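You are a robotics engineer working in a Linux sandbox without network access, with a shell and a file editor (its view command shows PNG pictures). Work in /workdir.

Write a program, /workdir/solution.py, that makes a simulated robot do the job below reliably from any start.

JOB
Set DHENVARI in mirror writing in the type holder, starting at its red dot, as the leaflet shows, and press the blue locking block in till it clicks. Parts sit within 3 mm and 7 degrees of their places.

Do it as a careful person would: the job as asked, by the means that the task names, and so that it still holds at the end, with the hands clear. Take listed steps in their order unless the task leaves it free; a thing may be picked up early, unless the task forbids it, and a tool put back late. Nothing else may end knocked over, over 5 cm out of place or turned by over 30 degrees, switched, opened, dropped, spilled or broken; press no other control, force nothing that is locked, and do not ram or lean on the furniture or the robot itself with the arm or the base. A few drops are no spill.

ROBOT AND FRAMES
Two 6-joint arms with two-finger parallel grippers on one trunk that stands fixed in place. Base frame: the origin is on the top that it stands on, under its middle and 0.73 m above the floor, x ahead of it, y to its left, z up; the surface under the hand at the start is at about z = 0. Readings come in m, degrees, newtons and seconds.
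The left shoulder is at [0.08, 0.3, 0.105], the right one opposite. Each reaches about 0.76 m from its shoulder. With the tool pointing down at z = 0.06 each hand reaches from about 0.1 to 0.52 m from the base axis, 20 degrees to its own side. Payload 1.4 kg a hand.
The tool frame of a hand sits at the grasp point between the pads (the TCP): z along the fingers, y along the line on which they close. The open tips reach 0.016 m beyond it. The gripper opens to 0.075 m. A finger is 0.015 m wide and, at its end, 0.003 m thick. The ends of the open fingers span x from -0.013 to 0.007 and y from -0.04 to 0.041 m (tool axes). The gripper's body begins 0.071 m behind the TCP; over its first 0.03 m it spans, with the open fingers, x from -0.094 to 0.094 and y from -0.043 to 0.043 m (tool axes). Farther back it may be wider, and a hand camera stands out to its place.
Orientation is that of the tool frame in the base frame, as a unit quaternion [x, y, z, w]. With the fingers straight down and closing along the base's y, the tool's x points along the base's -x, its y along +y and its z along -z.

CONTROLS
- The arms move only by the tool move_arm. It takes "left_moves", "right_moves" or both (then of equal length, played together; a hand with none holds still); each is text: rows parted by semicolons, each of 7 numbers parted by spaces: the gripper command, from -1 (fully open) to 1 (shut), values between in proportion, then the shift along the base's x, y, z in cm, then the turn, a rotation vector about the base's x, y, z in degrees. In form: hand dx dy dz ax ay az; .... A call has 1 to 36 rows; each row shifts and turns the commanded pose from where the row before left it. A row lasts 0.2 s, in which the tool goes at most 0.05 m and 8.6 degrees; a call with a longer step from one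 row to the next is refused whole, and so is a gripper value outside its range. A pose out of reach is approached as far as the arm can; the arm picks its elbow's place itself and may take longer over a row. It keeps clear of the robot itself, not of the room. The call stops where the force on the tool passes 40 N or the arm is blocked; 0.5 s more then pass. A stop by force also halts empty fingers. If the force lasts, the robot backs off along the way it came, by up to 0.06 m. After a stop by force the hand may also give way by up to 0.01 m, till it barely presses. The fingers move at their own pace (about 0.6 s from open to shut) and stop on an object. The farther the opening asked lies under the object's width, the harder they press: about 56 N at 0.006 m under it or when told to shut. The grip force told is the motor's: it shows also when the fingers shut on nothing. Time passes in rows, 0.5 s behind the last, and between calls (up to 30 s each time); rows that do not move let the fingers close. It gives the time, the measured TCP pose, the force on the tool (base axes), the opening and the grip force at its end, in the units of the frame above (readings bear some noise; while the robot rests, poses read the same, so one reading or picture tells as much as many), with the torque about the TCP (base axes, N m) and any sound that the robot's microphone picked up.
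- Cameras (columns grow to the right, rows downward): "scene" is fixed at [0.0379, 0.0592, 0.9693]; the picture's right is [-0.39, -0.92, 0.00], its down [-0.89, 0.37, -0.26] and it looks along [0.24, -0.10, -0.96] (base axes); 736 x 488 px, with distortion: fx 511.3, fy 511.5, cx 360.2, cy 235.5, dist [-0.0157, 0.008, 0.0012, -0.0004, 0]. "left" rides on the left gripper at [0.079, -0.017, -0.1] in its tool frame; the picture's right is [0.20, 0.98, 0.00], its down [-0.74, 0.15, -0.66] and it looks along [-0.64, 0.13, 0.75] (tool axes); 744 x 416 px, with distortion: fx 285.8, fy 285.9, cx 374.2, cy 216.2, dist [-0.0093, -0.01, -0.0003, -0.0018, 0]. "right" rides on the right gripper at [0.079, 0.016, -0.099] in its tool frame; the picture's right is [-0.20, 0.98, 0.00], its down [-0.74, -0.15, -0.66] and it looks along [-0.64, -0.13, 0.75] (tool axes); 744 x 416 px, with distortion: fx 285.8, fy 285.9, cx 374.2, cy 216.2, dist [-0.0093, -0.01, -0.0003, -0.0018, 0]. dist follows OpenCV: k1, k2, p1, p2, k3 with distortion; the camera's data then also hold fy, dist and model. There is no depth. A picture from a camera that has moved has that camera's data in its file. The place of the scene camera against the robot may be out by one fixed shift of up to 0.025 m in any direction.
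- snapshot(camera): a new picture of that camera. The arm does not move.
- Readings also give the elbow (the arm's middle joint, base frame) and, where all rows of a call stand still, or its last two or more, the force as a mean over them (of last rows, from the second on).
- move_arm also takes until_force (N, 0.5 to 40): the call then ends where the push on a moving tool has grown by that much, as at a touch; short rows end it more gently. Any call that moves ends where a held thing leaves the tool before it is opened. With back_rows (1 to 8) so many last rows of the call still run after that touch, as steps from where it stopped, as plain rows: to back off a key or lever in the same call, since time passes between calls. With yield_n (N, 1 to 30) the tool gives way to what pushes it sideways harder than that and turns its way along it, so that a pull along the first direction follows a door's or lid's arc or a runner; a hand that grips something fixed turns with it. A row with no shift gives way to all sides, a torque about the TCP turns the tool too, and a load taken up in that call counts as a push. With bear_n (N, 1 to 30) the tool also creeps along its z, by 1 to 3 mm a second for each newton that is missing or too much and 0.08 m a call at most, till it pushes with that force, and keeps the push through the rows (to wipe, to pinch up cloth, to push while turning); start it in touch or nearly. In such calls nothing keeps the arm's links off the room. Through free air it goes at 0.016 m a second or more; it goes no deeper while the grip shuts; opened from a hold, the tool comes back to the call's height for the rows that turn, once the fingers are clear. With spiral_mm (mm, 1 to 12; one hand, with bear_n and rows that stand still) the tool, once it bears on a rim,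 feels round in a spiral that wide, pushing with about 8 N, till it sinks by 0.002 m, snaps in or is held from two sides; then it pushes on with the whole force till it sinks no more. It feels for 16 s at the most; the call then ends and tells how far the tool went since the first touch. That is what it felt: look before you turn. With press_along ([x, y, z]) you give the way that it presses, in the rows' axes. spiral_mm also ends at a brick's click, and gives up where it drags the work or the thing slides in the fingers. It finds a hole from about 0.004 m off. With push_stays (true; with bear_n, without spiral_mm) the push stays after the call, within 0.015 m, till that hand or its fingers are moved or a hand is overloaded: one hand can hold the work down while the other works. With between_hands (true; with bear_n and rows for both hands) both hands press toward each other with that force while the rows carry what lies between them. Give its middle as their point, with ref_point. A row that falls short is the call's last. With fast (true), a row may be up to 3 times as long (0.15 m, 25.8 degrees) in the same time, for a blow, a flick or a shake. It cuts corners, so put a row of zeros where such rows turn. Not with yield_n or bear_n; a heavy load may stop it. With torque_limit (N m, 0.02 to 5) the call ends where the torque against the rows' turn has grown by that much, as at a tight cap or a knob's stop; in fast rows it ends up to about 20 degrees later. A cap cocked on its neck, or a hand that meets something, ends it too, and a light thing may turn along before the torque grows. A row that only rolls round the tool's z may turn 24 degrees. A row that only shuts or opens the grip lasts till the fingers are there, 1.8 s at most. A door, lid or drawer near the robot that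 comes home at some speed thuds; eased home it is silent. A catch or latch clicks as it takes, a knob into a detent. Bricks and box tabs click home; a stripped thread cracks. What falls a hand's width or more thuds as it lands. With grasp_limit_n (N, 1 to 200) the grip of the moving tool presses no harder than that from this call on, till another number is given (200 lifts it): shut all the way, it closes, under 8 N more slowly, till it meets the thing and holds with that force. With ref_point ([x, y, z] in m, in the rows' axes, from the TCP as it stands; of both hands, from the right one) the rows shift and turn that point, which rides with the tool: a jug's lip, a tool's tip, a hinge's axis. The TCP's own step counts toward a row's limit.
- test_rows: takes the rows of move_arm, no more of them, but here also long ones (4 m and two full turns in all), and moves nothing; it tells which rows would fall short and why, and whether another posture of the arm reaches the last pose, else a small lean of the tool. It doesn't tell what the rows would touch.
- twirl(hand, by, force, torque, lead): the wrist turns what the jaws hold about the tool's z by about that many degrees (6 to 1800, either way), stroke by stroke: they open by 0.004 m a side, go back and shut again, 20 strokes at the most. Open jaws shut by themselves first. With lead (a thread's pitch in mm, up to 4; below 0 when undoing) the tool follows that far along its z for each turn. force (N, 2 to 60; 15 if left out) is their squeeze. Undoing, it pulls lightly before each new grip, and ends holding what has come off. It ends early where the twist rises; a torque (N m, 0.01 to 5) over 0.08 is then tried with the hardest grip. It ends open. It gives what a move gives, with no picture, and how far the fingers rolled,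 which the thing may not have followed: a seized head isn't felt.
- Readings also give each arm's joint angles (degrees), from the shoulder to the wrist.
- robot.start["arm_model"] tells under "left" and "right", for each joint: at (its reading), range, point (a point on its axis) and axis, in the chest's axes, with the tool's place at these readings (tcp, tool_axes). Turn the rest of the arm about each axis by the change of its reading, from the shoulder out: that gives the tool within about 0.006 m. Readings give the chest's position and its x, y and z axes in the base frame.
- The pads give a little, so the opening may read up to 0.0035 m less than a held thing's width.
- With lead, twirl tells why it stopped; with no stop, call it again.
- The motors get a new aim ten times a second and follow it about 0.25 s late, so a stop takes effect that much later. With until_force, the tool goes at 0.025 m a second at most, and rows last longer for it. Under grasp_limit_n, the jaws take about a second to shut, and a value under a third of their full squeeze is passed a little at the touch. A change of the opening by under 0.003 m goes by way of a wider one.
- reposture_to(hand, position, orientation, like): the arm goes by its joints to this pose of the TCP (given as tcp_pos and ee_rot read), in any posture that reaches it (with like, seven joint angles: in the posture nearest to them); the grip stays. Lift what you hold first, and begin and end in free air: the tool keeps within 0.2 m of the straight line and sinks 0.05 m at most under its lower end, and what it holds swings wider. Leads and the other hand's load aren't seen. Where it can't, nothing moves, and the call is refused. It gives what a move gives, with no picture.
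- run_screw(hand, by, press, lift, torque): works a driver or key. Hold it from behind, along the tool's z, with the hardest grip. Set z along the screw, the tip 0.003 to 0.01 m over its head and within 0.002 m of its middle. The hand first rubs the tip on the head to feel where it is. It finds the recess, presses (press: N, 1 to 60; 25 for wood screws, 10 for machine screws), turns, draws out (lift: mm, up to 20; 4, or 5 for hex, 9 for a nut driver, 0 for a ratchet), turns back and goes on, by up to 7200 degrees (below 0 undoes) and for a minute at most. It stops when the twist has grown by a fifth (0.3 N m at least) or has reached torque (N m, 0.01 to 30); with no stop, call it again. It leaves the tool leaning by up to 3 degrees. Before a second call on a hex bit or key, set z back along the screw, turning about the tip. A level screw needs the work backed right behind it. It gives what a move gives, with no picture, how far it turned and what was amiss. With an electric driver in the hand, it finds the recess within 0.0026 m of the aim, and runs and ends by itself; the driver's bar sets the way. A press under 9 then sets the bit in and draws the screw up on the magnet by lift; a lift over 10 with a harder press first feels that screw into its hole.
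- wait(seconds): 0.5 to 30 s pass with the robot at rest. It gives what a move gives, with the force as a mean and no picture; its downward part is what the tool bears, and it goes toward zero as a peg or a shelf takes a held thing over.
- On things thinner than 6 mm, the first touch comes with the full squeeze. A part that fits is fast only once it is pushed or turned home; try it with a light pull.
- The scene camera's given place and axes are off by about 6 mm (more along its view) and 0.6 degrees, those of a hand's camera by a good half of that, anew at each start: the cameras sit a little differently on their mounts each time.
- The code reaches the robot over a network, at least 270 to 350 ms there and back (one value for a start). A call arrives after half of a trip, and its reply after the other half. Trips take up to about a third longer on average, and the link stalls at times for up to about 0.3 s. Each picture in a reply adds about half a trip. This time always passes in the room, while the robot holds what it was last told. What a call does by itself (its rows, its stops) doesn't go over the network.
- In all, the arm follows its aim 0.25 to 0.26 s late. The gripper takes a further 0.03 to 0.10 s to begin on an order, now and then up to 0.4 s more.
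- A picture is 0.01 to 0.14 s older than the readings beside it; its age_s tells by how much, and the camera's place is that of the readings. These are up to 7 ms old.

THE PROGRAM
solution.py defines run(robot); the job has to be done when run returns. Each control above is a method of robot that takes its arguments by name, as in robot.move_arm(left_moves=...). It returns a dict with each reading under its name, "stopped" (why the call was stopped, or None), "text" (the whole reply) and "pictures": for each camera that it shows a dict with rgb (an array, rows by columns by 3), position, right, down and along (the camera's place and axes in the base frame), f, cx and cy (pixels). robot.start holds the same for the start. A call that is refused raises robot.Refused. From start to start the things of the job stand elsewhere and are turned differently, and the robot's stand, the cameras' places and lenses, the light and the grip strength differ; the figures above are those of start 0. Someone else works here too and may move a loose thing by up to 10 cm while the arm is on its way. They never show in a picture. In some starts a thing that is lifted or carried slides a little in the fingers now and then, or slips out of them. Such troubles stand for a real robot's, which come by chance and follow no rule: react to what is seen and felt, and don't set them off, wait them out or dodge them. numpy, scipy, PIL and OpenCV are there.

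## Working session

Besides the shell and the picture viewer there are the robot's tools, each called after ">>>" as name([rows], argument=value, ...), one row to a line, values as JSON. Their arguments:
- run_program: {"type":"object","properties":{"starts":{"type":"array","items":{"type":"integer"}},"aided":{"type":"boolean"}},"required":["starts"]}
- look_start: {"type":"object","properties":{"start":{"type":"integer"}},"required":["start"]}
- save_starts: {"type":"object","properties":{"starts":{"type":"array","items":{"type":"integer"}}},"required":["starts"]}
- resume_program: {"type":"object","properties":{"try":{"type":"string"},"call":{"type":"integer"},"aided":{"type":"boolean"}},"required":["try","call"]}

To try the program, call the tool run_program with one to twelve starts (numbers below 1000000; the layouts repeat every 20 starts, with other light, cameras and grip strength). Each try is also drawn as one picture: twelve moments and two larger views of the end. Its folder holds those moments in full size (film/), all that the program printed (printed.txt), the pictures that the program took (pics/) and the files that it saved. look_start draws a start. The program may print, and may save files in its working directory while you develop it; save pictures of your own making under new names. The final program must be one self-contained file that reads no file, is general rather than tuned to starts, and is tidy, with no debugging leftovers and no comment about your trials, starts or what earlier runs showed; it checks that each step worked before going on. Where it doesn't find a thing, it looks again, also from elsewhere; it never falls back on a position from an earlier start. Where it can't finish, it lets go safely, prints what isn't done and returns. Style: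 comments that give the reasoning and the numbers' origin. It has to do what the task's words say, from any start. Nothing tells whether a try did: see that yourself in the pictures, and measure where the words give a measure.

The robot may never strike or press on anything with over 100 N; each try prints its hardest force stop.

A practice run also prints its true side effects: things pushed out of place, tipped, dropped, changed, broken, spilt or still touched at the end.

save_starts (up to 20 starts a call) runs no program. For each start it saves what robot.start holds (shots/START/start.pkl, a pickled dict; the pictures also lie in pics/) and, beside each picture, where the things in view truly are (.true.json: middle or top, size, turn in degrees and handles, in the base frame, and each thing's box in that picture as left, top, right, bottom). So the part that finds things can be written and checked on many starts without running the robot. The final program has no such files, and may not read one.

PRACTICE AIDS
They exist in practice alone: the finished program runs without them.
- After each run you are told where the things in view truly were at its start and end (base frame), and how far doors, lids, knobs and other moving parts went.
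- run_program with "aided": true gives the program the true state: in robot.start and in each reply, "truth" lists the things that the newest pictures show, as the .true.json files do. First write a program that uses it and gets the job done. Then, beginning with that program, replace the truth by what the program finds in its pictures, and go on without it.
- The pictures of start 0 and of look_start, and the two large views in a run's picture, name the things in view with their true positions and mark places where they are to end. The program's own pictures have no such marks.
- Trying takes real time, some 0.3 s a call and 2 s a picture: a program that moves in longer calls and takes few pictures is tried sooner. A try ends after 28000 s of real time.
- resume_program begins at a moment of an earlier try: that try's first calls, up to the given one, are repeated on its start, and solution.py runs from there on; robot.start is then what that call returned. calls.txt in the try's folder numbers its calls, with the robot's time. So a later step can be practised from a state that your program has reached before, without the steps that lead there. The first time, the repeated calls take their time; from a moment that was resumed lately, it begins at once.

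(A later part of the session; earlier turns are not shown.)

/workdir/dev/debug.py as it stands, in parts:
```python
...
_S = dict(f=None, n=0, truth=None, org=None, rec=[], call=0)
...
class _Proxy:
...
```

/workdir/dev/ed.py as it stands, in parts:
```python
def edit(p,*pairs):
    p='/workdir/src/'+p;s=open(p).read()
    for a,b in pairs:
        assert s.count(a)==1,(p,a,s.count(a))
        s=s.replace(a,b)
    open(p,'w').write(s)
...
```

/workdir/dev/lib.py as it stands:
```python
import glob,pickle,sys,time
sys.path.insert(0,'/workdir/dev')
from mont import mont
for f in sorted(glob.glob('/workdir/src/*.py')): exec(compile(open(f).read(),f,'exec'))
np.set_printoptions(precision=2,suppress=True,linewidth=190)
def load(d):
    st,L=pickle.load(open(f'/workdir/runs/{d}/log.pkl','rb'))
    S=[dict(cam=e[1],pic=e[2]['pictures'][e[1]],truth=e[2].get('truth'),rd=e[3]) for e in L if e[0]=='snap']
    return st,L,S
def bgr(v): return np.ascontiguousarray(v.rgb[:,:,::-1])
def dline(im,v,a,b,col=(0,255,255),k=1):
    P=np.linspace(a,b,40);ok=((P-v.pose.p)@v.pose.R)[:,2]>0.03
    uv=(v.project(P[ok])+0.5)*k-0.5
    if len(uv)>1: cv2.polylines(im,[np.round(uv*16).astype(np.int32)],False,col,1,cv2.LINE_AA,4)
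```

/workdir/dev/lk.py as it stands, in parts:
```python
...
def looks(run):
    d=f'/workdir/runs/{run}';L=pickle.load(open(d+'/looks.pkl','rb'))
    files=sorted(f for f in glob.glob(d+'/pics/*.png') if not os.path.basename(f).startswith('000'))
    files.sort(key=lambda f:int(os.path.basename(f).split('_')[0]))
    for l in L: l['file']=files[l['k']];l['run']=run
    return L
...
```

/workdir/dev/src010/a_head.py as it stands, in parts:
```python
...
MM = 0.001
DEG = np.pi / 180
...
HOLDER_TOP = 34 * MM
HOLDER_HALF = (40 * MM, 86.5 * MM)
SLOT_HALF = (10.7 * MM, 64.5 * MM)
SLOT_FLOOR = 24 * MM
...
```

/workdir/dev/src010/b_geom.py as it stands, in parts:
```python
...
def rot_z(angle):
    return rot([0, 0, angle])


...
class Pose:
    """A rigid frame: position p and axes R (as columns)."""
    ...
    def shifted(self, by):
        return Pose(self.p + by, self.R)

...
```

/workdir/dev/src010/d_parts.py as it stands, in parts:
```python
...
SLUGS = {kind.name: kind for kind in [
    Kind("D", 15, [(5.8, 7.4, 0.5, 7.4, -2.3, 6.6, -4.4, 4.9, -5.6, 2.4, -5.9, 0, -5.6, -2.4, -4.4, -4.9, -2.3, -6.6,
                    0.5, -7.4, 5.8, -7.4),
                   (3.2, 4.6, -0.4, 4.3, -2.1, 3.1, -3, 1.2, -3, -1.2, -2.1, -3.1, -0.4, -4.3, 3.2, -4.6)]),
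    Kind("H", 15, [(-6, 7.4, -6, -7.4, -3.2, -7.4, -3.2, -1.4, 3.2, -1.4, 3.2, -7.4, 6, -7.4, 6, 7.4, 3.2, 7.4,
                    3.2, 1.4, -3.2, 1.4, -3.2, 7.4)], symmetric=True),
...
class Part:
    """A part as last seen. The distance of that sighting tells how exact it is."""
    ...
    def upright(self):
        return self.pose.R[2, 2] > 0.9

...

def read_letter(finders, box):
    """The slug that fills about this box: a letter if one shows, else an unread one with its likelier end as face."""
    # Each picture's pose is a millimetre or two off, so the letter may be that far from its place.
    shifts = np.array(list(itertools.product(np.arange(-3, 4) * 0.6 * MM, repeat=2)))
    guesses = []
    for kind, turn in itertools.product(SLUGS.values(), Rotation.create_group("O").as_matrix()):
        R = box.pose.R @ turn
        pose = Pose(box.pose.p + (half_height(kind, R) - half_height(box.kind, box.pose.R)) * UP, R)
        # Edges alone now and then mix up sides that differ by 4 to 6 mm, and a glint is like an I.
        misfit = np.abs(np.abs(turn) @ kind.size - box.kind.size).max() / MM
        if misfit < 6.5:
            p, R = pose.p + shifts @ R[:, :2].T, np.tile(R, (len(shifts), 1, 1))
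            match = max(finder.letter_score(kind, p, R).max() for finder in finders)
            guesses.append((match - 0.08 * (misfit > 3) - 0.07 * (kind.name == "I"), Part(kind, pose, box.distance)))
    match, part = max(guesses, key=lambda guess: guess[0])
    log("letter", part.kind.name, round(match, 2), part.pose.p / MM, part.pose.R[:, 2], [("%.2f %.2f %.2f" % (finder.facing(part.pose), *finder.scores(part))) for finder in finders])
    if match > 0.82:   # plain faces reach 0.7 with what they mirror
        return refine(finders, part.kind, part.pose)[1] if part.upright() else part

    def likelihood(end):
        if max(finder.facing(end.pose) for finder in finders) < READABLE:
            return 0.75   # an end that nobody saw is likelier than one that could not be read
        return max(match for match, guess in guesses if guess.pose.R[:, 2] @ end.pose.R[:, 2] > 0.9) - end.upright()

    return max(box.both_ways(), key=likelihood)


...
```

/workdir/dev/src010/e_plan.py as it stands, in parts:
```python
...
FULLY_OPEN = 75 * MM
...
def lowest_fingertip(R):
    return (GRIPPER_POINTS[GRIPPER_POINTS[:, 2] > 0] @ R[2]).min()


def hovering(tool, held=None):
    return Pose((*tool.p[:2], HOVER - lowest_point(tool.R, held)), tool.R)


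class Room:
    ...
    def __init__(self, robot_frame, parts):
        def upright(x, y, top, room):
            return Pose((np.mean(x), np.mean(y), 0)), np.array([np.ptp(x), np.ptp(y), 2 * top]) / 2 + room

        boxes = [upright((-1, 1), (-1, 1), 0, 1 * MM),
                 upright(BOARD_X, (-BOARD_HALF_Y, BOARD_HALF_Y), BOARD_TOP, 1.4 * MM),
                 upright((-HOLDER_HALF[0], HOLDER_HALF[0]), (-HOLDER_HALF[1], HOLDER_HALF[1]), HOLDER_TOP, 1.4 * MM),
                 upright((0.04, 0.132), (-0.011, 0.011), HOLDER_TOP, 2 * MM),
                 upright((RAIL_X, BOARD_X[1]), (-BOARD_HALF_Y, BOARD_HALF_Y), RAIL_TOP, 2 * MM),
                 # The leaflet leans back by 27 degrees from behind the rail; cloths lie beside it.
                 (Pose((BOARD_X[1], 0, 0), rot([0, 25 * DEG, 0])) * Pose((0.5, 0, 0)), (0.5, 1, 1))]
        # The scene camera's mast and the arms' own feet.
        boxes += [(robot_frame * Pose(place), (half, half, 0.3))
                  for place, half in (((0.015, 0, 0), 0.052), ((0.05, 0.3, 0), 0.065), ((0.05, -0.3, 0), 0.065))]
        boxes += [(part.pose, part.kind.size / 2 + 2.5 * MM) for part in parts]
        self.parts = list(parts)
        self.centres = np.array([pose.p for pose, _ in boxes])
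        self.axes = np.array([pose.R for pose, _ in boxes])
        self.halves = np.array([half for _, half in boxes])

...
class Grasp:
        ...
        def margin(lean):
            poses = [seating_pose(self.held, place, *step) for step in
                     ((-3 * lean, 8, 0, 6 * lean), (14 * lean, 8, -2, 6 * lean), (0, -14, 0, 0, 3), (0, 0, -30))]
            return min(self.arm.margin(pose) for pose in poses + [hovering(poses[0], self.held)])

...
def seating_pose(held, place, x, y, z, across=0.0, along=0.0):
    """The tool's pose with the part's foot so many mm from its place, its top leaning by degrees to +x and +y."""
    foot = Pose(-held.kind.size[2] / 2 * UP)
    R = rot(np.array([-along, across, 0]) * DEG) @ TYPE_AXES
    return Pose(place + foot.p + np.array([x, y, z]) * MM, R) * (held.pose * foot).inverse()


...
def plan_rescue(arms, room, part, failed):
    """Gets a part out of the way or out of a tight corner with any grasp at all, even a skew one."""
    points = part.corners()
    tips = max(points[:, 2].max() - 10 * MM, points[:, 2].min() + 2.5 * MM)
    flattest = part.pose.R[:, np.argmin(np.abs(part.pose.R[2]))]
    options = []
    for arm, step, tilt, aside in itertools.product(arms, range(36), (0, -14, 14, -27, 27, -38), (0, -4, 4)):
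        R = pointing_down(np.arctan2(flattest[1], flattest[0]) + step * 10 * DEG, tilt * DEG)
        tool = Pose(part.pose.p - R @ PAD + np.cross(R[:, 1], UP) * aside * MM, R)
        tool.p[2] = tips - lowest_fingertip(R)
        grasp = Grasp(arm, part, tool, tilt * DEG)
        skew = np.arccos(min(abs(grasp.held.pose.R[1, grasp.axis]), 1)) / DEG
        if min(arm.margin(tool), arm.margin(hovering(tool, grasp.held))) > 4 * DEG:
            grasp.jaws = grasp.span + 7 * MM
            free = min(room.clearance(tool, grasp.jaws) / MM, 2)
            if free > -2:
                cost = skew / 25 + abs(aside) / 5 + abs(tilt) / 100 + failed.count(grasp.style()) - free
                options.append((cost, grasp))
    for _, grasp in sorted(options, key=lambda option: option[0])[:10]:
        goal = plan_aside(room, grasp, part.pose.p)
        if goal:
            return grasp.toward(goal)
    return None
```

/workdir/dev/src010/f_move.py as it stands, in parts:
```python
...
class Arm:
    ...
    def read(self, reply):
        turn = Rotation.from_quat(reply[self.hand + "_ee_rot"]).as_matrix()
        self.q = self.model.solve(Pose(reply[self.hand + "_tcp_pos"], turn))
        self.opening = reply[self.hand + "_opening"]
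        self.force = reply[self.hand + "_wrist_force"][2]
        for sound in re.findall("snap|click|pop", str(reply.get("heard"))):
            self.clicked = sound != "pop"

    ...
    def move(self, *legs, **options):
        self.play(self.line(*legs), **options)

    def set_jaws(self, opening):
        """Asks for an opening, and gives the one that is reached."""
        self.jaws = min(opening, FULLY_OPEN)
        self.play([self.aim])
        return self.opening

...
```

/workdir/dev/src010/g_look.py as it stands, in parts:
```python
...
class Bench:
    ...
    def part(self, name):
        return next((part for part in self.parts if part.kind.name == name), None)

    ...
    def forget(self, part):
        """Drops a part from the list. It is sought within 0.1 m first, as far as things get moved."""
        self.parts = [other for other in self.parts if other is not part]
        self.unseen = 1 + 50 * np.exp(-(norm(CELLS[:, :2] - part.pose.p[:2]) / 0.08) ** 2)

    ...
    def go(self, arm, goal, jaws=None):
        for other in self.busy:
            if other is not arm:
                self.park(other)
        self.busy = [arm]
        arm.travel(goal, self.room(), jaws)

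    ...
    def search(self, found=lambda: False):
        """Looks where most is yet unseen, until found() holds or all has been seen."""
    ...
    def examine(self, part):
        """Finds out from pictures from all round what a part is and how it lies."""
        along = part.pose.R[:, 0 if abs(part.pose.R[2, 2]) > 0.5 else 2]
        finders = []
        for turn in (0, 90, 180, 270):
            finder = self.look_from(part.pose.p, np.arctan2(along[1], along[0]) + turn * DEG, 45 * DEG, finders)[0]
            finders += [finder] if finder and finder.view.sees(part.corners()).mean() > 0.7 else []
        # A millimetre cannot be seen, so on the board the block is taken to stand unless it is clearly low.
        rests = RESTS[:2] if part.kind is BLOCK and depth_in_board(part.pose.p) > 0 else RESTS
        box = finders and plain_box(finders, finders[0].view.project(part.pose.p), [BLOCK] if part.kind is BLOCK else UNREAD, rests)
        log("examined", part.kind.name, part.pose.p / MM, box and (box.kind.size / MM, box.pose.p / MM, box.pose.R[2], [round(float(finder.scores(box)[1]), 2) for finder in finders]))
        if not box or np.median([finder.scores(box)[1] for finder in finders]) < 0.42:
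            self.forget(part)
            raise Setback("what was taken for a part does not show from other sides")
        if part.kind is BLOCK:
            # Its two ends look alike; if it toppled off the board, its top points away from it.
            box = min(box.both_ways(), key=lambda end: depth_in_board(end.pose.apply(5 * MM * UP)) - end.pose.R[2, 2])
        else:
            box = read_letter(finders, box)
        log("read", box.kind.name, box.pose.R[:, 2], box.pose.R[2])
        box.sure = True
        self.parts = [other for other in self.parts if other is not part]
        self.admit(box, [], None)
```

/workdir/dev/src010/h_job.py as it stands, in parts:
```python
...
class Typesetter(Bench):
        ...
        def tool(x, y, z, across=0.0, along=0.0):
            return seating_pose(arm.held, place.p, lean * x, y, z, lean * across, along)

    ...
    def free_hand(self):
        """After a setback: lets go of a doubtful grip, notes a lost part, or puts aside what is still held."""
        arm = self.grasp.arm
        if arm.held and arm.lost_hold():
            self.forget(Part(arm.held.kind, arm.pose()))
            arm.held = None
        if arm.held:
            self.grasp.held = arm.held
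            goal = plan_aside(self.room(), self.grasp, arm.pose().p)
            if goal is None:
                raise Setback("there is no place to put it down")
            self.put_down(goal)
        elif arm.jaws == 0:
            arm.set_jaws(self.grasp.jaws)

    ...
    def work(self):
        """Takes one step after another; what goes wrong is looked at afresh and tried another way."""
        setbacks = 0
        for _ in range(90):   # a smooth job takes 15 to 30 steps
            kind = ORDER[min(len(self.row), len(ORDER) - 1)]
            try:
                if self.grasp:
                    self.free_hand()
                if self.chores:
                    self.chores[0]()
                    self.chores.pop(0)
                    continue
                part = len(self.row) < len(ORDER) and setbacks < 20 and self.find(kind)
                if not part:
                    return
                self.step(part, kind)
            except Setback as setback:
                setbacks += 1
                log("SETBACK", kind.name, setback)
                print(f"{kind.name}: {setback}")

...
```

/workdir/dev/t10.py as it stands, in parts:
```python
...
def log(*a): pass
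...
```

```bash
cd /workdir/dev && python - <<'E'
from ed import *
edit('d_parts.py',
('def read_letter(finders, box):\n    """The slug that fills about this box: a letter if one shows, else an unread one with its likelier end as face."""',
 'def read_letter(finders, box, kinds):\n    """The slug in this box: one of these kinds if its letter shows, else unread, its likelier end as the face."""'),
('itertools.product(SLUGS.values(), Rotation.create_group("O").as_matrix())','itertools.product(kinds, Rotation.create_group("O").as_matrix())'),
('''        if misfit < 6.5:
''','''        if misfit < 8.5:
'''),
('match - 0.08 * (misfit > 3) - 0.07','match - 0.08 * (misfit > 3) - 0.2 * (misfit > 6.5) - 0.07'))
edit('g_look.py',
('''            box = read_letter(finders, box)
''','''            # Letters that are known to be elsewhere are left out: from the side an A is much like a V.
            box = read_letter(finders, box, [kind for name, kind in SLUGS.items() if not self.part(name)] or SLUGS.values())
'''))
edit('h_job.py',
('''            self.forget(Part(arm.held.kind, arm.pose()))
            arm.held = None
''','''            self.forget(Part(arm.held.kind, arm.pose()))
            arm.held, self.chores = None, [self.check_row]   # it may have fallen on the row
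'''))
edit('e_plan.py',
('''                 upright((-HOLDER_HALF[0], HOLDER_HALF[0]), (-HOLDER_HALF[1], HOLDER_HALF[1]), HOLDER_TOP, 1.4 * MM),
''','''                 upright(*np.outer(HOLDER_HALF, (-1, 1)), SLOT_FLOOR, 1.4 * MM),
'''),
('''        # The scene camera's mast''','''        (outer_x, outer_y), (inner_x, inner_y) = HOLDER_HALF, SLOT_HALF
        for side in (-1, 1):   # the holder's four walls round the slot
            boxes += [upright((side * inner_x, side * outer_x), (-outer_y, outer_y), HOLDER_TOP, 1.4 * MM),
                      upright((-outer_x, outer_x), (side * inner_y, side * outer_y), HOLDER_TOP, 1.4 * MM)]
        # The scene camera's mast'''),
('''    tips = max(points[:, 2].max() - 10 * MM, points[:, 2].min() + 2.5 * MM)
''',''),
('''    for arm, step, tilt, aside in itertools.product(arms, range(36), (0, -14, 14, -27, 27, -38), (0, -4, 4)):
''','''    choices = itertools.product(arms, range(36), (0, -14, 14, -27, 27, -38), (0, -4, 4), (10, 5))
    for arm, step, tilt, aside, depth in choices:
'''),
('''        tool.p[2] = tips - lowest_fingertip(R)
''','''        tool.p[2] = max(points[:, 2].max() - depth * MM, points[:, 2].min() + 2.5 * MM) - lowest_fingertip(R)
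'''),
('cost = skew / 25 + abs(aside) / 5 + abs(tilt) / 100 + failed','cost = skew / 25 + abs(aside) / 5 + abs(tilt) / 100 - depth / 3 + failed'))
E
cat > inject.py <<'E'


_seat = Typesetter.seat
def _seat_drop(self):
    arm = self.grasp.arm
    if 'rng' not in _S:
        _S['rng'] = np.random.default_rng(int(abs(self.robot.start['left_tcp_pos'][0] * 1e4) + abs(self.robot.start['right_tcp_pos'][1] * 1e7)))
        _S['plan'] = set(_S['rng'].choice(9, 4, replace=False))
    rng, n = _S['rng'], len(self.row)
    if n in _S['plan']:
        _S['plan'].remove(n)
        for _ in range(20):
            spot = np.array([rng.uniform(-0.03, 0.03), rng.uniform(-0.07, 0.07), 0.036])
            way = rot_z(rng.uniform(0, 7)) @ (rng.uniform(0.003, 0.015), 0, 0)
            pose = seating_pose(arm.held, spot, 0, 0, 0, rng.uniform(-10, 10), rng.uniform(-10, 10))
            pose = hovering(Pose(pose.p, rot_z(rng.uniform(-0.6, 0.6)) @ pose.R), arm.held)
            if min(arm.margin(pose.shifted(k * way)) for k in (-3, 0, 3)) > 3 * DEG:
                self.go(arm, pose.shifted(-2 * way))
                log('INJECT', arm.held.kind.name, spot / MM, way / MM)
                _S['open_from'] = (3, 1 - 2 * (self.grasp.width + 8 * MM) / FULLY_OPEN)
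                held, arm.held = arm.held, None
                try: arm.move((pose.shifted(3 * way), 5))
                finally: arm.held = held
                arm.set_jaws(0)
                break
    _seat(self)
Typesetter.seat = _seat_drop
_ga = _Proxy.__getattr__
def _ga2(s, name):
    f = _ga(s, name)
    def g(**kw):
        if name == 'move_arm' and _S.get('open_from'):
            k, v = _S.pop('open_from')
            for key in kw:
                if key.endswith('_moves'):
                    kw[key] = ';'.join(r if i < k else '%.3f ' % v + r.split(' ', 1)[1] for i, r in enumerate(kw[key].split(';')))
        return f(**kw)
    return g
_Proxy.__getattr__ = _ga2
_print = print
def print(*a, **k):
    if k or 'done' in str(a) or 'is set' in str(a) or 'Error' in str(a): _print(*a, **k)
E
cd .. && sed -i 's/setbacks < 20/setbacks < 25/' src/h_job.py && python dev/build.py dev dev/inject.py && export OMP_NUM_THREADS=1 OPENBLAS_NUM_THREADS=1 && cd dev && timeout 500 python t10.py 4 12 2>&1 | tail -12 | cut -c1-250
```

```text
1972 lines
Traceback (most recent call last):
  File "/workdir/dev/t10.py", line 22, in <module>
    st=pickle.load(open(f'shots/{i}/start.pkl','rb'));org,P=truth_parts(i)
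                   ~~~~^^^^^^^^^^^^^^^^^^^^^^^^^^^^^
FileNotFoundError: [Errno 2] No such file or directory: 'shots/4/start.pkl'
```

```bash
cd /workdir && export OMP_NUM_THREADS=1 OPENBLAS_NUM_THREADS=1 && time timeout 550 python dev/t10.py 4 12 2>&1 | tail -22 | cut -c1-220
```

```text
4 11 D:l14L H:l0 E:*l-27n,r-14L N:l0 V:r0,l0 A:l0 R:r-14L I:l0 b:r-27 8s
12 11 D:l-14,l0L H:*l-27,l0 E:l0 N:l0 V:r-14L A:l0 R:l14L I:l0 b:r-27 8s
real	0m16.651s
user	0m15.727s
sys	0m0.180s
```

>>> run_program(starts=[1004,1005,1007,1008,1009,1011,1012,1013,1014,1015,1018,1019], aided=true)

```text
start 1004: the program ran to its end; ended at 1760 s after 690 calls; force stops 0; side effects: none; picture: runs/011_start1004/film.png
truly, at the start (base frame, m): letter d slug middle [0.221, 0.225, 0.024], turned 18.0 degrees; letter h slug middle [0.286, 0.223, 0.024], turned -90.0 degrees; letter e slug middle [0.458, -0.031, 0.024], turned -176.0 degrees; letter n slug middle [0.332, 0.28, 0.024], turned -20.0 degrees; letter v slug middle [0.26, -0.248, 0.024], turned 75.0 degrees; letter a slug middle [0.378, 0.324, 0.024], turned -46.0 degrees; letter r slug middle [0.419, -0.19, 0.024], turned 164.0 degrees; letter i slug middle [0.227, 0.052, 0.024], turned -70.0 degrees; locking block middle [0.417, -0.081, 0.023], turned -138.0 degrees; blue t-shirt middle [0.605, -0.292, 0.044]; type kit board middle [0.343, 0.105, 0.018], turned -90.0 degrees; letter o slug middle [0.368, -0.09, 0.024], turned -90.0 degrees; type holder middle [0.348, 0.105, 0.023], turned -90.0 degrees; letter s slug middle [0.288, -0.045, 0.024], turned -96.0 degrees; orange polishing cloth middle [0.566, 0.551, 0.021]; leaflet middle [0.6, 0.04, 0.133], turned -88.0 degrees
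truly, at the end (base frame, m): letter d slug middle [0.303, 0.048, 0.036], turned -90.0 degrees; letter h slug middle [0.303, 0.063, 0.036], turned -90.0 degrees; letter e slug middle [0.303, 0.076, 0.036], turned -90.0 degrees; letter n slug middle [0.305, 0.099, 0.037], turned 2.0 degrees; letter v slug middle [0.26, -0.248, 0.024], turned 76.0 degrees; letter a slug middle [0.378, 0.324, 0.024], turned -46.0 degrees; letter r slug middle [0.419, -0.19, 0.024], turned 164.0 degrees; letter i slug middle [0.227, 0.052, 0.024], turned -70.0 degrees; locking block middle [0.417, -0.081, 0.023], turned -138.0 degrees; orange polishing cloth middle [0.566, 0.551, 0.021]; type holder middle [0.348, 0.105, 0.023], turned -90.0 degrees; type kit board middle [0.343, 0.105, 0.018], turned -90.0 degrees; blue t-shirt middle [0.605, -0.292, 0.044]; letter o slug middle [0.368, -0.09, 0.024], turned -90.0 degrees; letter s slug middle [0.288, -0.045, 0.024], turned -96.0 degrees
Not done: still to be set are N, V, A, R, I, block

start 1005: the program ran to its end; ended at 1363 s after 537 calls; force stops 0; side effects: none; picture: runs/011_start1005/film.png
truly, at the start (base frame, m): letter d slug middle [0.248, 0.432, 0.024], turned 27.0 degrees; letter h slug middle [0.254, 0.38, 0.024], turned -56.0 degrees; letter e slug middle [0.408, 0.333, 0.024], turned 27.0 degrees; letter n slug middle [0.441, 0.27, 0.024], turned -99.0 degrees; letter v slug middle [0.289, -0.13, 0.024], turned 12.0 degrees; letter a slug middle [0.326, 0.434, 0.024], turned 16.0 degrees; letter r slug middle [0.391, -0.004, 0.024], turned -46.0 degrees; letter i slug middle [0.224, 0.129, 0.024], turned 54.0 degrees; locking block middle [0.293, -0.199, 0.023], turned -139.0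 degrees; blue t-shirt middle [0.605, -0.242, 0.044]; letter o slug middle [0.368, -0.04, 0.024], turned -90.0 degrees; letter s slug middle [0.288, 0.005, 0.024], turned -96.0 degrees; type holder middle [0.348, 0.155, 0.023], turned -90.0 degrees; orange polishing cloth middle [0.566, 0.601, 0.021]; type kit board middle [0.343, 0.155, 0.018], turned -90.0 degrees
truly, at the end (base frame, m): letter d slug middle [0.303, 0.097, 0.036], turned -90.0 degrees; letter h slug middle [0.303, 0.112, 0.036], turned 90.0 degrees; letter e slug middle [0.303, 0.126, 0.036], turned -90.0 degrees; letter n slug middle [0.303, 0.14, 0.036], turned -90.0 degrees; letter v slug middle [0.303, 0.155, 0.036], turned -90.0 degrees; letter a slug middle [0.303, 0.17, 0.036], turned -90.0 degrees; letter r slug middle [0.303, 0.185, 0.036], turned -90.0 degrees; letter i slug middle [0.303, 0.196, 0.036], turned -90.0 degrees; locking block middle [0.325, 0.106, 0.05], turned 125.0 degrees; orange polishing cloth middle [0.566, 0.601, 0.021]; type holder middle [0.348, 0.155, 0.023], turned -90.0 degrees; type kit board middle [0.343, 0.155, 0.018], turned -90.0 degrees; leaflet middle [0.597, 0.224, 0.133], turned -88.0 degrees; blue t-shirt middle [0.605, -0.242, 0.044]; letter o slug middle [0.368, -0.04, 0.024], turned -90.0 degrees
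Not done: still to be set are block

start 1007: the program ran to its end; ended at 1991 s after 832 calls; force stops 0; side effects: none; picture: runs/011_start1007/film.png
truly, at the start (base frame, m): letter d slug middle [0.239, 0.027, 0.024], turned -103.0 degrees; letter h slug middle [0.273, 0.397, 0.024], turned -126.0 degrees; letter e slug middle [0.197, 0.153, 0.012], turned -155.0 degrees; letter n slug middle [0.418, -0.216, 0.024], turned -133.0 degrees; letter v slug middle [0.191, 0.061, 0.012], turned 3.0 degrees; letter a slug middle [0.45, 0.371, 0.024], turned 2.0 degrees; letter r slug middle [0.302, -0.22, 0.024], turned 51.0 degrees; letter i slug middle [0.405, 0.311, 0.024], turned -167.0 degrees; locking block middle [0.272, -0.086, 0.023], turned -117.0 degrees; type kit board middle [0.343, 0.105, 0.018], turned -90.0 degrees; blue t-shirt middle [0.605, -0.292, 0.044]; type holder middle [0.348, 0.105, 0.023], turned -90.0 degrees; letter o slug middle [0.368, -0.09, 0.024], turned -90.0 degrees; letter s slug middle [0.288, -0.045, 0.024], turned -96.0 degrees; orange polishing cloth middle [0.566, 0.551, 0.021]; leaflet middle [0.604, 0.033, 0.133], turned -89.0 degrees
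truly, at the end (base frame, m): letter d slug middle [0.302, 0.104, 0.04], turned -121.0 degrees; letter h slug middle [0.273, 0.397, 0.024], turned -126.0 degrees; letter e slug middle [0.197, 0.153, 0.012], turned -155.0 degrees; letter n slug middle [0.418, -0.216, 0.024], turned -133.0 degrees; letter v slug middle [0.191, 0.061, 0.012], turned 3.0 degrees; letter a slug middle [0.45, 0.371, 0.024], turned 2.0 degrees; letter r slug middle [0.302, -0.22, 0.024], turned 51.0 degrees; letter i slug middle [0.405, 0.311, 0.024], turned -167.0 degrees; locking block middle [0.272, -0.086, 0.023], turned -117.0 degrees; orange polishing cloth middle [0.566, 0.551, 0.021]; type holder middle [0.348, 0.105, 0.023], turned -90.0 degrees; type kit board middle [0.343, 0.105, 0.018], turned -90.0 degrees; blue t-shirt middle [0.605, -0.292, 0.044]; letter o slug middle [0.368, -0.09, 0.024], turned -90.0 degrees; letter s slug middle [0.288, -0.045, 0.024], turned -96.0 degrees
Not done: still to be set are D, H, E, N, V, A, R, I, block

start 1008: the program ran to its end; ended at 977 s after 399 calls; force stops 0; side effects: none; picture: runs/011_start1008/film.png
truly, at the start (base frame, m): letter d slug middle [0.344, 0.372, 0.024], turned -73.0 degrees; letter e slug middle [0.224, 0.01, 0.024], turned -6.0 degrees; letter n slug middle [0.352, -0.116, 0.024], turned -45.0 degrees; letter v slug middle [0.397, -0.183, 0.024], turned -72.0 degrees; letter a slug middle [0.336, 0.476, 0.024], turned 4.0 degrees; letter r slug middle [0.397, -0.148, 0.024], turned -121.0 degrees; letter i slug middle [0.259, 0.405, 0.024], turned -17.0 degrees; locking block middle [0.297, -0.159, 0.023], turned 165.0 degrees; type kit board middle [0.343, 0.155, 0.018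], turned -90.0 degrees; type holder middle [0.348, 0.155, 0.023], turned -90.0 degrees; leaflet middle [0.602, 0.231, 0.133], turned -91.0 degrees; blue t-shirt middle [0.605, -0.242, 0.044]; letter o slug middle [0.368, -0.04, 0.024], turned -90.0 degrees; letter s slug middle [0.288, 0.005, 0.024], turned -96.0 degrees; orange polishing cloth middle [0.566, 0.601, 0.021]
truly, at the end (base frame, m): letter d slug middle [0.303, 0.098, 0.036], turned -90.0 degrees; letter h slug middle [0.303, 0.112, 0.036], turned 90.0 degrees; letter e slug middle [0.303, 0.126, 0.036], turned -90.0 degrees; letter n slug middle [0.303, 0.14, 0.036], turned 90.0 degrees; letter v slug middle [0.303, 0.155, 0.036], turned -90.0 degrees; letter a slug middle [0.301, 0.171, 0.039], turned -89.0 degrees; letter r slug middle [0.397, -0.148, 0.024], turned -121.0 degrees; letter i slug middle [0.259, 0.405, 0.024], turned -17.0 degrees; locking block middle [0.297, -0.159, 0.023], turned 165.0 degrees; type holder middle [0.348, 0.155, 0.023], turned -90.0 degrees; type kit board middle [0.343, 0.155, 0.018], turned -90.0 degrees; orange polishing cloth middle [0.566, 0.601, 0.021]; leaflet middle [0.602, 0.231, 0.133], turned -91.0 degrees; blue t-shirt middle [0.605, -0.242, 0.044]
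Not done: still to be set are A, R, I, block

start 1009: the program ran to its end; ended at 2071 s after 886 calls; force stops 0; side effects: none; picture: runs/011_start1009/film.png
truly, at the start (base frame, m): letter d slug middle [0.421, 0.174, 0.024], turned -37.0 degrees; letter h slug middle [0.358, 0.202, 0.024], turned -156.0 degrees; letter e slug middle [0.375, 0.296, 0.024], turned 24.0 degrees; letter n slug middle [0.22, 0.109, 0.024], turned -76.0 degrees; letter v slug middle [0.442, -0.133, 0.024], turned -34.0 degrees; letter a slug middle [0.199, 0.198, 0.012], turned 28.0 degrees; letter r slug middle [0.265, -0.323, 0.024], turned -148.0 degrees; letter i slug middle [0.235, 0.078, 0.024], turned -111.0 degrees; locking block middle [0.403, -0.187, 0.023], turned 178.0 degrees; letter o slug middle [0.368, -0.19, 0.024], turned -90.0 degrees; letter s slug middle [0.288, -0.145, 0.024], turned -96.0 degrees; blue t-shirt middle [0.605, -0.392, 0.044]; orange polishing cloth middle [0.566, 0.451, 0.021]; type kit board middle [0.343, 0.005, 0.018], turned -90.0 degrees; type holder middle [0.348, 0.005, 0.023], turned -90.0 degrees; leaflet middle [0.605, 0.026, 0.133], turned -85.0 degrees
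truly, at the end (base frame, m): letter d slug middle [0.303, -0.052, 0.036], turned -89.0 degrees; letter h slug middle [0.305, 0.01, 0.039], turned 92.0 degrees; letter e slug middle [0.375, 0.296, 0.024], turned 24.0 degrees; letter n slug middle [0.22, 0.109, 0.024], turned -76.0 degrees; letter v slug middle [0.442, -0.133, 0.024], turned -34.0 degrees; letter a slug middle [0.199, 0.198, 0.012], turned 28.0 degrees; letter r slug middle [0.265, -0.323, 0.024], turned -148.0 degrees; letter i slug middle [0.235, 0.078, 0.024], turned -111.0 degrees; locking block middle [0.403, -0.187, 0.023], turned 178.0 degrees; letter o slug middle [0.368, -0.19, 0.024], turned -90.0 degrees; orange polishing cloth middle [0.566, 0.451, 0.021]; letter s slug middle [0.288, -0.145, 0.024], turned -96.0 degrees; blue t-shirt middle [0.605, -0.392, 0.044]
Not done: still to be set are H, E, N, V, A, R, I, block

start 1011: the program ran to its end; ended at 1414 s after 525 calls; force stops 0; side effects: none; picture: runs/011_start1011/film.png
truly, at the start (base frame, m): letter d slug middle [0.236, -0.016, 0.024], turned -5.0 degrees; letter h slug middle [0.441, 0.293, 0.024], turned 2.0 degrees; letter e slug middle [0.22, 0.158, 0.024], turned -174.0 degrees; letter n slug middle [0.4, -0.254, 0.024], turned 160.0 degrees; letter v slug middle [0.224, -0.151, 0.024], turned -150.0 degrees; letter a slug middle [0.316, 0.313, 0.024], turned -152.0 degrees; letter r slug middle [0.443, -0.162, 0.024], turned 161.0 degrees; letter i slug middle [0.189, 0.096, 0.012], turned -95.0 degrees; locking block middle [0.243, -0.25, 0.023], turned -66.0 degrees; letter o slug middle [0.368, -0.19, 0.024], turned -90.0 degrees; letter s slug middle [0.288, -0.145, 0.024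], turned -96.0 degrees; blue t-shirt middle [0.605, -0.392, 0.044]; orange polishing cloth middle [0.566, 0.451, 0.021]; leaflet middle [0.614, 0.09, 0.133], turned -85.0 degrees; type kit board middle [0.343, 0.005, 0.018], turned -90.0 degrees; type holder middle [0.348, 0.005, 0.023], turned -90.0 degrees
truly, at the end (base frame, m): letter d slug middle [0.303, -0.052, 0.036], turned -90.0 degrees; letter h slug middle [0.303, -0.038, 0.036], turned -90.0 degrees; letter e slug middle [0.303, -0.024, 0.036], turned -90.0 degrees; letter n slug middle [0.303, -0.01, 0.036], turned 90.0 degrees; letter v slug middle [0.303, 0.005, 0.036], turned -90.0 degrees; letter a slug middle [0.303, 0.02, 0.036], turned -90.0 degrees; letter r slug middle [0.303, 0.035, 0.036], turned -90.0 degrees; letter i slug middle [0.303, 0.045, 0.036], turned 90.0 degrees; locking block middle [0.303, 0.06, 0.035], turned 90.0 degrees; orange polishing cloth middle [0.566, 0.451, 0.021]; letter o slug middle [0.368, -0.19, 0.024], turned -90.0 degrees; letter s slug middle [0.288, -0.145, 0.024], turned -96.0 degrees; blue t-shirt middle [0.605, -0.392, 0.044]
DHENVARI is set, and the block has clicked in.

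start 1012: the program ran to its end; ended at 975 s after 393 calls; force stops 0; side effects: none; picture: runs/011_start1012/film.png
truly, at the start (base frame, m): letter d slug middle [0.404, -0.034, 0.024], turned 85.0 degrees; letter h slug middle [0.452, 0.364, 0.024], turned 137.0 degrees; letter e slug middle [0.25, 0.231, 0.024], turned -43.0 degrees; letter n slug middle [0.237, 0.124, 0.024], turned -155.0 degrees; letter v slug middle [0.339, -0.132, 0.024], turned -108.0 degrees; letter a slug middle [0.322, 0.317, 0.024], turned -86.0 degrees; letter r slug middle [0.192, 0.113, 0.012], turned 102.0 degrees; letter i slug middle [0.406, 0.319, 0.024], turned -91.0 degrees; locking block middle [0.449, -0.06, 0.023], turned 178.0 degrees; type kit board middle [0.343, 0.105, 0.018], turned -90.0 degrees; blue t-shirt middle [0.605, -0.292, 0.044]; type holder middle [0.348, 0.105, 0.023], turned -90.0 degrees; letter o slug middle [0.368, -0.09, 0.024], turned -90.0 degrees; letter s slug middle [0.288, -0.045, 0.024], turned -96.0 degrees; leaflet middle [0.59, 0.051, 0.133], turned -91.0 degrees; orange polishing cloth middle [0.566, 0.551, 0.021]
truly, at the end (base frame, m): letter d slug middle [0.303, 0.048, 0.036], turned -90.0 degrees; letter h slug middle [0.303, 0.063, 0.036], turned 90.0 degrees; letter e slug middle [0.308, 0.144, 0.037], turned 0.0 degrees; letter n slug middle [0.237, 0.124, 0.024], turned -155.0 degrees; letter v slug middle [0.339, -0.132, 0.024], turned -108.0 degrees; letter a slug middle [0.322, 0.317, 0.024], turned -86.0 degrees; letter r slug middle [0.192, 0.113, 0.012], turned 102.0 degrees; letter i slug middle [0.406, 0.319, 0.024], turned -91.0 degrees; locking block middle [0.449, -0.06, 0.023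], turned 178.0 degrees; orange polishing cloth middle [0.566, 0.551, 0.021]; type holder middle [0.348, 0.105, 0.023], turned -90.0 degrees; type kit board middle [0.343, 0.105, 0.018], turned -90.0 degrees; blue t-shirt middle [0.605, -0.292, 0.044]; letter o slug middle [0.368, -0.09, 0.024], turned -90.0 degrees; letter s slug middle [0.288, -0.045, 0.024], turned -96.0 degrees
Not done: still to be set are E, N, V, A, R, I, block

start 1013: the program ran to its end; ended at 1907 s after 736 calls; force stops 0; side effects: none; picture: runs/011_start1013/film.png
truly, at the start (base frame, m): letter d slug middle [0.165, 0.109, 0.024], turned 176.0 degrees; letter h slug middle [0.228, 0.202, 0.024], turned 47.0 degrees; letter e slug middle [0.183, -0.165, 0.024], turned -60.0 degrees; letter n slug middle [0.182, -0.129, 0.024], turned -13.0 degrees; letter v slug middle [0.187, 0.041, 0.024], turned -156.0 degrees; letter a slug middle [0.339, 0.265, 0.024], turned -147.0 degrees; letter r slug middle [0.369, -0.236, 0.024], turned 82.0 degrees; letter i slug middle [0.384, 0.14, 0.024], turned 110.0 degrees; locking block middle [0.268, -0.36, 0.023], turned -168.0 degrees; letter o slug middle [0.318, -0.24, 0.024], turned -90.0 degrees; orange polishing cloth middle [0.516, 0.401, 0.021]; letter s slug middle [0.238, -0.195, 0.024], turned -96.0 degrees; blue t-shirt middle [0.555, -0.442, 0.044]; leaflet middle [0.573, 0.087, 0.133], turned -92.0 degrees; type kit board middle [0.293, -0.045, 0.018], turned -90.0 degrees; type holder middle [0.298, -0.045, 0.023], turned -90.0 degrees
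truly, at the end (base frame, m): letter d slug middle [0.254, -0.102, 0.036], turned -90.0 degrees; letter h slug middle [0.253, -0.088, 0.036], turned -90.0 degrees; letter e slug middle [0.253, -0.074, 0.036], turned -90.0 degrees; letter n slug middle [0.253, -0.06, 0.036], turned -90.0 degrees; letter v slug middle [0.253, -0.045, 0.036], turned -89.0 degrees; letter a slug middle [0.254, -0.008, 0.039], turned -98.0 degrees; letter r slug middle [0.369, -0.236, 0.024], turned 82.0 degrees; letter i slug middle [0.384, 0.14, 0.024], turned 110.0 degrees; locking block middle [0.268, -0.36, 0.023], turned -168.0 degrees; letter s slug middle [0.238, -0.195, 0.024], turned -96.0 degrees; type holder middle [0.298, -0.045, 0.023], turned -90.0 degrees; letter o slug middle [0.318, -0.24, 0.024], turned -90.0 degrees; type kit board middle [0.293, -0.045, 0.018], turned -90.0 degrees; orange polishing cloth middle [0.516, 0.401, 0.021]
Not done: still to be set are A, R, I, block

start 1014: the program ran to its end; ended at 2336 s after 939 calls; force stops 0; side effects: none; picture: runs/011_start1014/film.png
truly, at the start (base frame, m): letter d slug middle [0.352, 0.319, 0.024], turned -147.0 degrees; letter h slug middle [0.254, 0.175, 0.024], turned -103.0 degrees; letter e slug middle [0.429, -0.137, 0.024], turned -13.0 degrees; letter n slug middle [0.219, -0.174, 0.024], turned -7.0 degrees; letter v slug middle [0.399, -0.237, 0.024], turned -168.0 degrees; letter a slug middle [0.192, 0.109, 0.012], turned 180.0 degrees; letter r slug middle [0.437, -0.182, 0.024], turned -123.0 degrees; letter i slug middle [0.255, 0.286, 0.024], turned -30.0 degrees; locking block middle [0.395, -0.307, 0.023], turned 7.0 degrees; letter o slug middle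 [0.368, -0.19, 0.024], turned -90.0 degrees; letter s slug middle [0.288, -0.145, 0.024], turned -96.0 degrees; blue t-shirt middle [0.605, -0.392, 0.044]; orange polishing cloth middle [0.566, 0.451, 0.021]; type kit board middle [0.343, 0.005, 0.018], turned -90.0 degrees; leaflet middle [0.619, 0.065, 0.133], turned -93.0 degrees; type holder middle [0.348, 0.005, 0.023], turned -90.0 degrees
truly, at the end (base frame, m): letter d slug middle [0.305, -0.053, 0.036], turned -91.0 degrees; letter h slug middle [0.305, -0.038, 0.036], turned 89.0 degrees; letter e slug middle [0.305, -0.024, 0.036], turned -91.0 degrees; letter n slug middle [0.305, -0.01, 0.036], turned 89.0 degrees; letter v slug middle [0.305, 0.005, 0.036], turned -90.0 degrees; letter a slug middle [0.305, 0.02, 0.036], turned -90.0 degrees; letter r slug middle [0.305, 0.034, 0.036], turned -90.0 degrees; letter i slug middle [0.306, 0.045, 0.036], turned -90.0 degrees; locking block middle [0.241, 0.054, 0.023], turned 0.0 degrees; orange polishing cloth middle [0.566, 0.451, 0.021]; letter o slug middle [0.369, -0.19, 0.024], turned -90.0 degrees; letter s slug middle [0.289, -0.145, 0.024], turned -96.0 degrees; blue t-shirt middle [0.605, -0.392, 0.044]
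Not done: still to be set are block

start 1015: the program ran to its end; ended at 1499 s after 644 calls; force stops 0; side effects: none; picture: runs/011_start1015/film.png
truly, at the start (base frame, m): letter d slug middle [0.307, 0.069, 0.024], turned -137.0 degrees; letter h slug middle [0.242, 0.168, 0.024], turned -17.0 degrees; letter e slug middle [0.269, 0.224, 0.024], turned -124.0 degrees; letter n slug middle [0.357, -0.364, 0.024], turned 177.0 degrees; letter v slug middle [0.227, -0.312, 0.024], turned -85.0 degrees; letter a slug middle [0.435, 0.274, 0.024], turned 161.0 degrees; letter r slug middle [0.402, -0.263, 0.024], turned 22.0 degrees; letter i slug middle [0.225, -0.004, 0.024], turned 121.0 degrees; locking block middle [0.422, -0.169, 0.023], turned -149.0 degrees; letter o slug middle [0.368, -0.24, 0.024], turned -90.0 degrees; letter s slug middle [0.288, -0.195, 0.024], turned -96.0 degrees; orange polishing cloth middle [0.566, 0.401, 0.021]; blue t-shirt middle [0.605, -0.442, 0.044]; type kit board middle [0.343, -0.045, 0.018], turned -90.0 degrees; type holder middle [0.348, -0.045, 0.023], turned -90.0 degrees; leaflet middle [0.608, -0.028, 0.133], turned -90.0 degrees
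truly, at the end (base frame, m): letter d slug middle [0.303, -0.102, 0.036], turned -90.0 degrees; letter h slug middle [0.303, -0.088, 0.036], turned -90.0 degrees; letter e slug middle [0.303, -0.074, 0.036], turned -90.0 degrees; letter n slug middle [0.306, -0.054, 0.036], turned 0.0 degrees; letter v slug middle [0.227, -0.312, 0.024], turned -85.0 degrees; letter a slug middle [0.435, 0.274, 0.024], turned 162.0 degrees; letter r slug middle [0.402, -0.263, 0.024], turned 22.0 degrees; letter i slug middle [0.225, -0.004, 0.024], turned 120.0 degrees; locking block middle [0.422, -0.169, 0.023], turned -149.0 degrees; letter o slug middle [0.368, -0.24, 0.024], turned -90.0 degrees; letter s slug middle [0.288, -0.195, 0.024], turned -96.0 degrees; orange polishing cloth middle [0.566, 0.401, 0.021]; blue t-shirt middle [0.605, -0.442, 0.044]; type holder middle [0.348, -0.045, 0.023], turned -90.0 degrees; type kit board middle [0.343, -0.045, 0.018], turned -90.0 degrees
Not done: still to be set are N, V, A, R, I, block

start 1018: the program ran to its end; ended at 842 s after 321 calls; force stops 0; side effects: none; picture: runs/011_start1018/film.png
truly, at the start (base frame, m): letter d slug middle [0.217, 0.162, 0.024], turned -42.0 degrees; letter h slug middle [0.337, 0.376, 0.024], turned -179.0 degrees; letter e slug middle [0.394, 0.362, 0.024], turned -171.0 degrees; letter n slug middle [0.22, -0.022, 0.024], turned 1.0 degrees; letter v slug middle [0.224, -0.128, 0.024], turned 61.0 degrees; letter a slug middle [0.337, 0.208, 0.024], turned 141.0 degrees; letter r slug middle [0.431, -0.251, 0.024], turned 12.0 degrees; letter i slug middle [0.258, 0.271, 0.024], turned 156.0 degrees; locking block middle [0.243, -0.191, 0.023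], turned 177.0 degrees; letter o slug middle [0.368, -0.14, 0.024], turned -90.0 degrees; blue t-shirt middle [0.605, -0.342, 0.044]; letter s slug middle [0.288, -0.095, 0.024], turned -96.0 degrees; type kit board middle [0.343, 0.055, 0.018], turned -90.0 degrees; type holder middle [0.348, 0.055, 0.023], turned -90.0 degrees; orange polishing cloth middle [0.566, 0.501, 0.021]; leaflet middle [0.622, 0.1, 0.133], turned -87.0 degrees
truly, at the end (base frame, m): letter d slug middle [0.303, 0.012, 0.035], turned 0.0 degrees; letter h slug middle [0.337, 0.376, 0.024], turned -179.0 degrees; letter e slug middle [0.394, 0.362, 0.024], turned -171.0 degrees; letter n slug middle [0.22, -0.022, 0.024], turned 1.0 degrees; letter v slug middle [0.224, -0.128, 0.024], turned 61.0 degrees; letter a slug middle [0.337, 0.208, 0.024], turned 141.0 degrees; letter r slug middle [0.431, -0.251, 0.024], turned 12.0 degrees; letter i slug middle [0.258, 0.271, 0.024], turned 156.0 degrees; locking block middle [0.243, -0.191, 0.023], turned 177.0 degrees; orange polishing cloth middle [0.566, 0.501, 0.021]; letter o slug middle [0.368, -0.14, 0.024], turned -90.0 degrees; blue t-shirt middle [0.605, -0.342, 0.044]; letter s slug middle [0.288, -0.095, 0.024], turned -96.0 degrees; type holder middle [0.348, 0.055, 0.023], turned -90.0 degrees; type kit board middle [0.343, 0.055, 0.018], turned -90.0 degrees
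Not done: still to be set are D, H, E, N, V, A, R, I, block

start 1019: the program ran to its end; ended at 1090 s after 452 calls; force stops 0; side effects: none; picture: runs/011_start1019/film.png
truly, at the start (base frame, m): letter d slug middle [0.311, 0.449, 0.024], turned 19.0 degrees; letter h slug middle [0.198, 0.144, 0.012], turned -15.0 degrees; letter e slug middle [0.447, 0.294, 0.024], turned 109.0 degrees; letter n slug middle [0.26, -0.184, 0.024], turned -96.0 degrees; letter v slug middle [0.311, 0.285, 0.024], turned -72.0 degrees; letter a slug middle [0.409, 0.402, 0.024], turned -111.0 degrees; letter r slug middle [0.366, 0.001, 0.024], turned 77.0 degrees; letter i slug middle [0.207, 0.108, 0.012], turned -4.0 degrees; locking block middle [0.338, -0.173, 0.023], turned -47.0 degrees; type kit board middle [0.343, 0.155, 0.018], turned -90.0 degrees; type holder middle [0.348, 0.155, 0.023], turned -90.0 degrees; blue t-shirt middle [0.605, -0.242, 0.044]; leaflet middle [0.597, 0.113, 0.133], turned -91.0 degrees; letter o slug middle [0.368, -0.04, 0.024], turned -90.0 degrees; letter s slug middle [0.288, 0.005, 0.024], turned -96.0 degrees; orange polishing cloth middle [0.566, 0.601, 0.021]
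truly, at the end (base frame, m): letter d slug middle [0.303, 0.097, 0.036], turned -89.0 degrees; letter h slug middle [0.302, 0.112, 0.036], turned -90.0 degrees; letter e slug middle [0.302, 0.126, 0.036], turned -90.0 degrees; letter n slug middle [0.302, 0.14, 0.036], turned 90.0 degrees; letter v slug middle [0.302, 0.155, 0.036], turned -90.0 degrees; letter a slug middle [0.302, 0.17, 0.036], turned -90.0 degrees; letter r slug middle [0.302, 0.184, 0.036], turned -90.0 degrees; letter i slug middle [0.302, 0.195, 0.036], turned -90.0 degrees; locking block middle [0.302, 0.21, 0.035], turned -89.0 degrees; type holder middle [0.347, 0.155, 0.023], turned -89.0 degrees; type kit board middle [0.343, 0.155, 0.018], turned -90.0 degrees; orange polishing cloth middle [0.566, 0.601, 0.021]; blue t-shirt middle [0.605, -0.242, 0.044]
DHENVARI is set, and the block has clicked in.
```

```bash
cd /workdir
cat > dev/inj.py <<'E'
import sys,glob,re,pickle,numpy as np,collections
for d in sorted(glob.glob(f'/workdir/runs/{sys.argv[1]}_start*')):
    L=open(d+'/log.txt').read().splitlines();looks=pickle.load(open(d+'/looks.pkl','rb'))
    inj=[(int(l.split('|')[0]),l.split()[2]) for l in L if 'INJECT' in l]+[(99999,'')]
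    for (c,name),(c2,_) in zip(inj,inj[1:]):
        t=None
        for l in looks:
            if l['call']>c and l['truth']:
                t=next((t for t in l['truth'] if (t['name'].startswith('letter '+name.lower()+' ') or (name=='block' and 'block' in t['name']))),None)
                if t: org=l['org'];break
        seg=[l for l in L if c<int(l.split('|')[0])<c2]
        done=next((int(l.split('|')[0]) for l in seg if re.search(r'\| set %s '%name,l)),None)
        sb=collections.Counter(l.split(None,3)[3][:22] for l in seg if 'SETBACK' in l and int(l.split('|')[0])<(done or 1e9) and int(l.split('|')[0])>c+3)
        print(d[-4:],c,name,t and (np.round((np.array(t['centre'])-org)*1e3).astype(int).tolist(),t['yaw'],t['tilt']),'OK %d'%(done-c) if done else 'FAIL',dict(sb))
E
python dev/inj.py 011
```

```text
1004 81 H ([-162, -26, 8], 146.0, 90) OK 68 {}
1004 172 E ([-80, 81, 18], 73.0, 90) OK 75 {'the left arm has no fr': 1}
1004 254 N ([2, -6, 37], 2.0, 54) FAIL {'what was taken for a p': 21}
1005 69 D ([-20, -35, 41], 33.0, 90) OK 53 {}
1005 129 H ([-34, -126, 20], 51.0, 90) OK 82 {'it does not show where': 1}
1005 237 N ([-37, 130, 22], -46.0, 90) OK 67 {'what was taken for a p': 1}
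1005 413 block ([-2, -38, 58], 59.0, 0) FAIL {}
1007 73 D ([-1, -1, 40], -121.0, 58) FAIL {'what was taken for a p': 12, 'it does not show where': 1}
1008 99 H ([70, -30, 22], 34.0, 90) OK 73 {}
1008 218 V ([19, -139, 22], 21.0, 90) OK 80 {'what was taken for a p': 1, 'it does not show where': 1}
1008 305 A ([-2, 16, 39], -89.0, 47) FAIL {'it has been moved': 3, 'it does not show where': 17}
1009 89 H ([2, 7, 39], 91.0, 48) FAIL {'what was taken for a p': 23, 'the fingers did not sh': 1}
1011 89 H ([5, -55, 59], -116.0, 0) OK 115 {'the right arm was stop': 1}
1011 230 N ([24, 23, 42], 63.0, 90) OK 72 {'what was taken for a p': 1}
1011 341 A ([20, 63, 46], -69.0, 0) OK 27 {}
1011 432 I ([24, 19, 38], -9.0, 90) OK 63 {}
1012 135 E ([5, 39, 37], 0.0, 113) FAIL {'what was taken for a p': 24}
1013 128 N ([-22, -57, 46], 60.0, 0) OK 136 {'it has slipped out of ': 2, 'the left arm has no fr': 1}
1013 273 V ([-1, 8, 36], 2.0, 180) OK 141 {'the fingers do not get': 2}
1013 435 A ([1, 37, 39], -98.0, 45) FAIL {'what was taken for a p': 3}
1014 167 E ([2, 7, 36], -5.0, 0) OK 26 {}
1014 201 N ([73, -55, 22], 56.0, 90) OK 70 {'it does not show where': 1}
1014 301 A ([30, -30, 46], -110.0, 0) OK 42 {'what was taken for a p': 1}
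1014 399 block ([-72, 70, 22], 30.0, 90) FAIL {'it lies otherwise than': 3, 'it did not click': 11, 'it has slipped out of ': 1, 'the left arm was stopp': 2}
1015 105 E ([-48, 40, 24], -176.0, 0) OK 37 {}
1015 152 N ([3, -9, 36], 0.0, 90) FAIL {'what was taken for a p': 23}
1018 75 D ([0, -43, 35], 0.0, 90) FAIL {'what was taken for a p': 23, 'it does not show where': 1}
1019 75 D ([23, 99, 22], 86.0, 90) OK 60 {}
1019 176 E ([66, -52, 18], 61.0, 90) OK 69 {}
1019 252 N ([-21, 7, 46], -109.0, 0) OK 25 {}
1019 284 V ([57, -56, 19], 72.0, 90) OK 73 {'it does not show where': 1}
```

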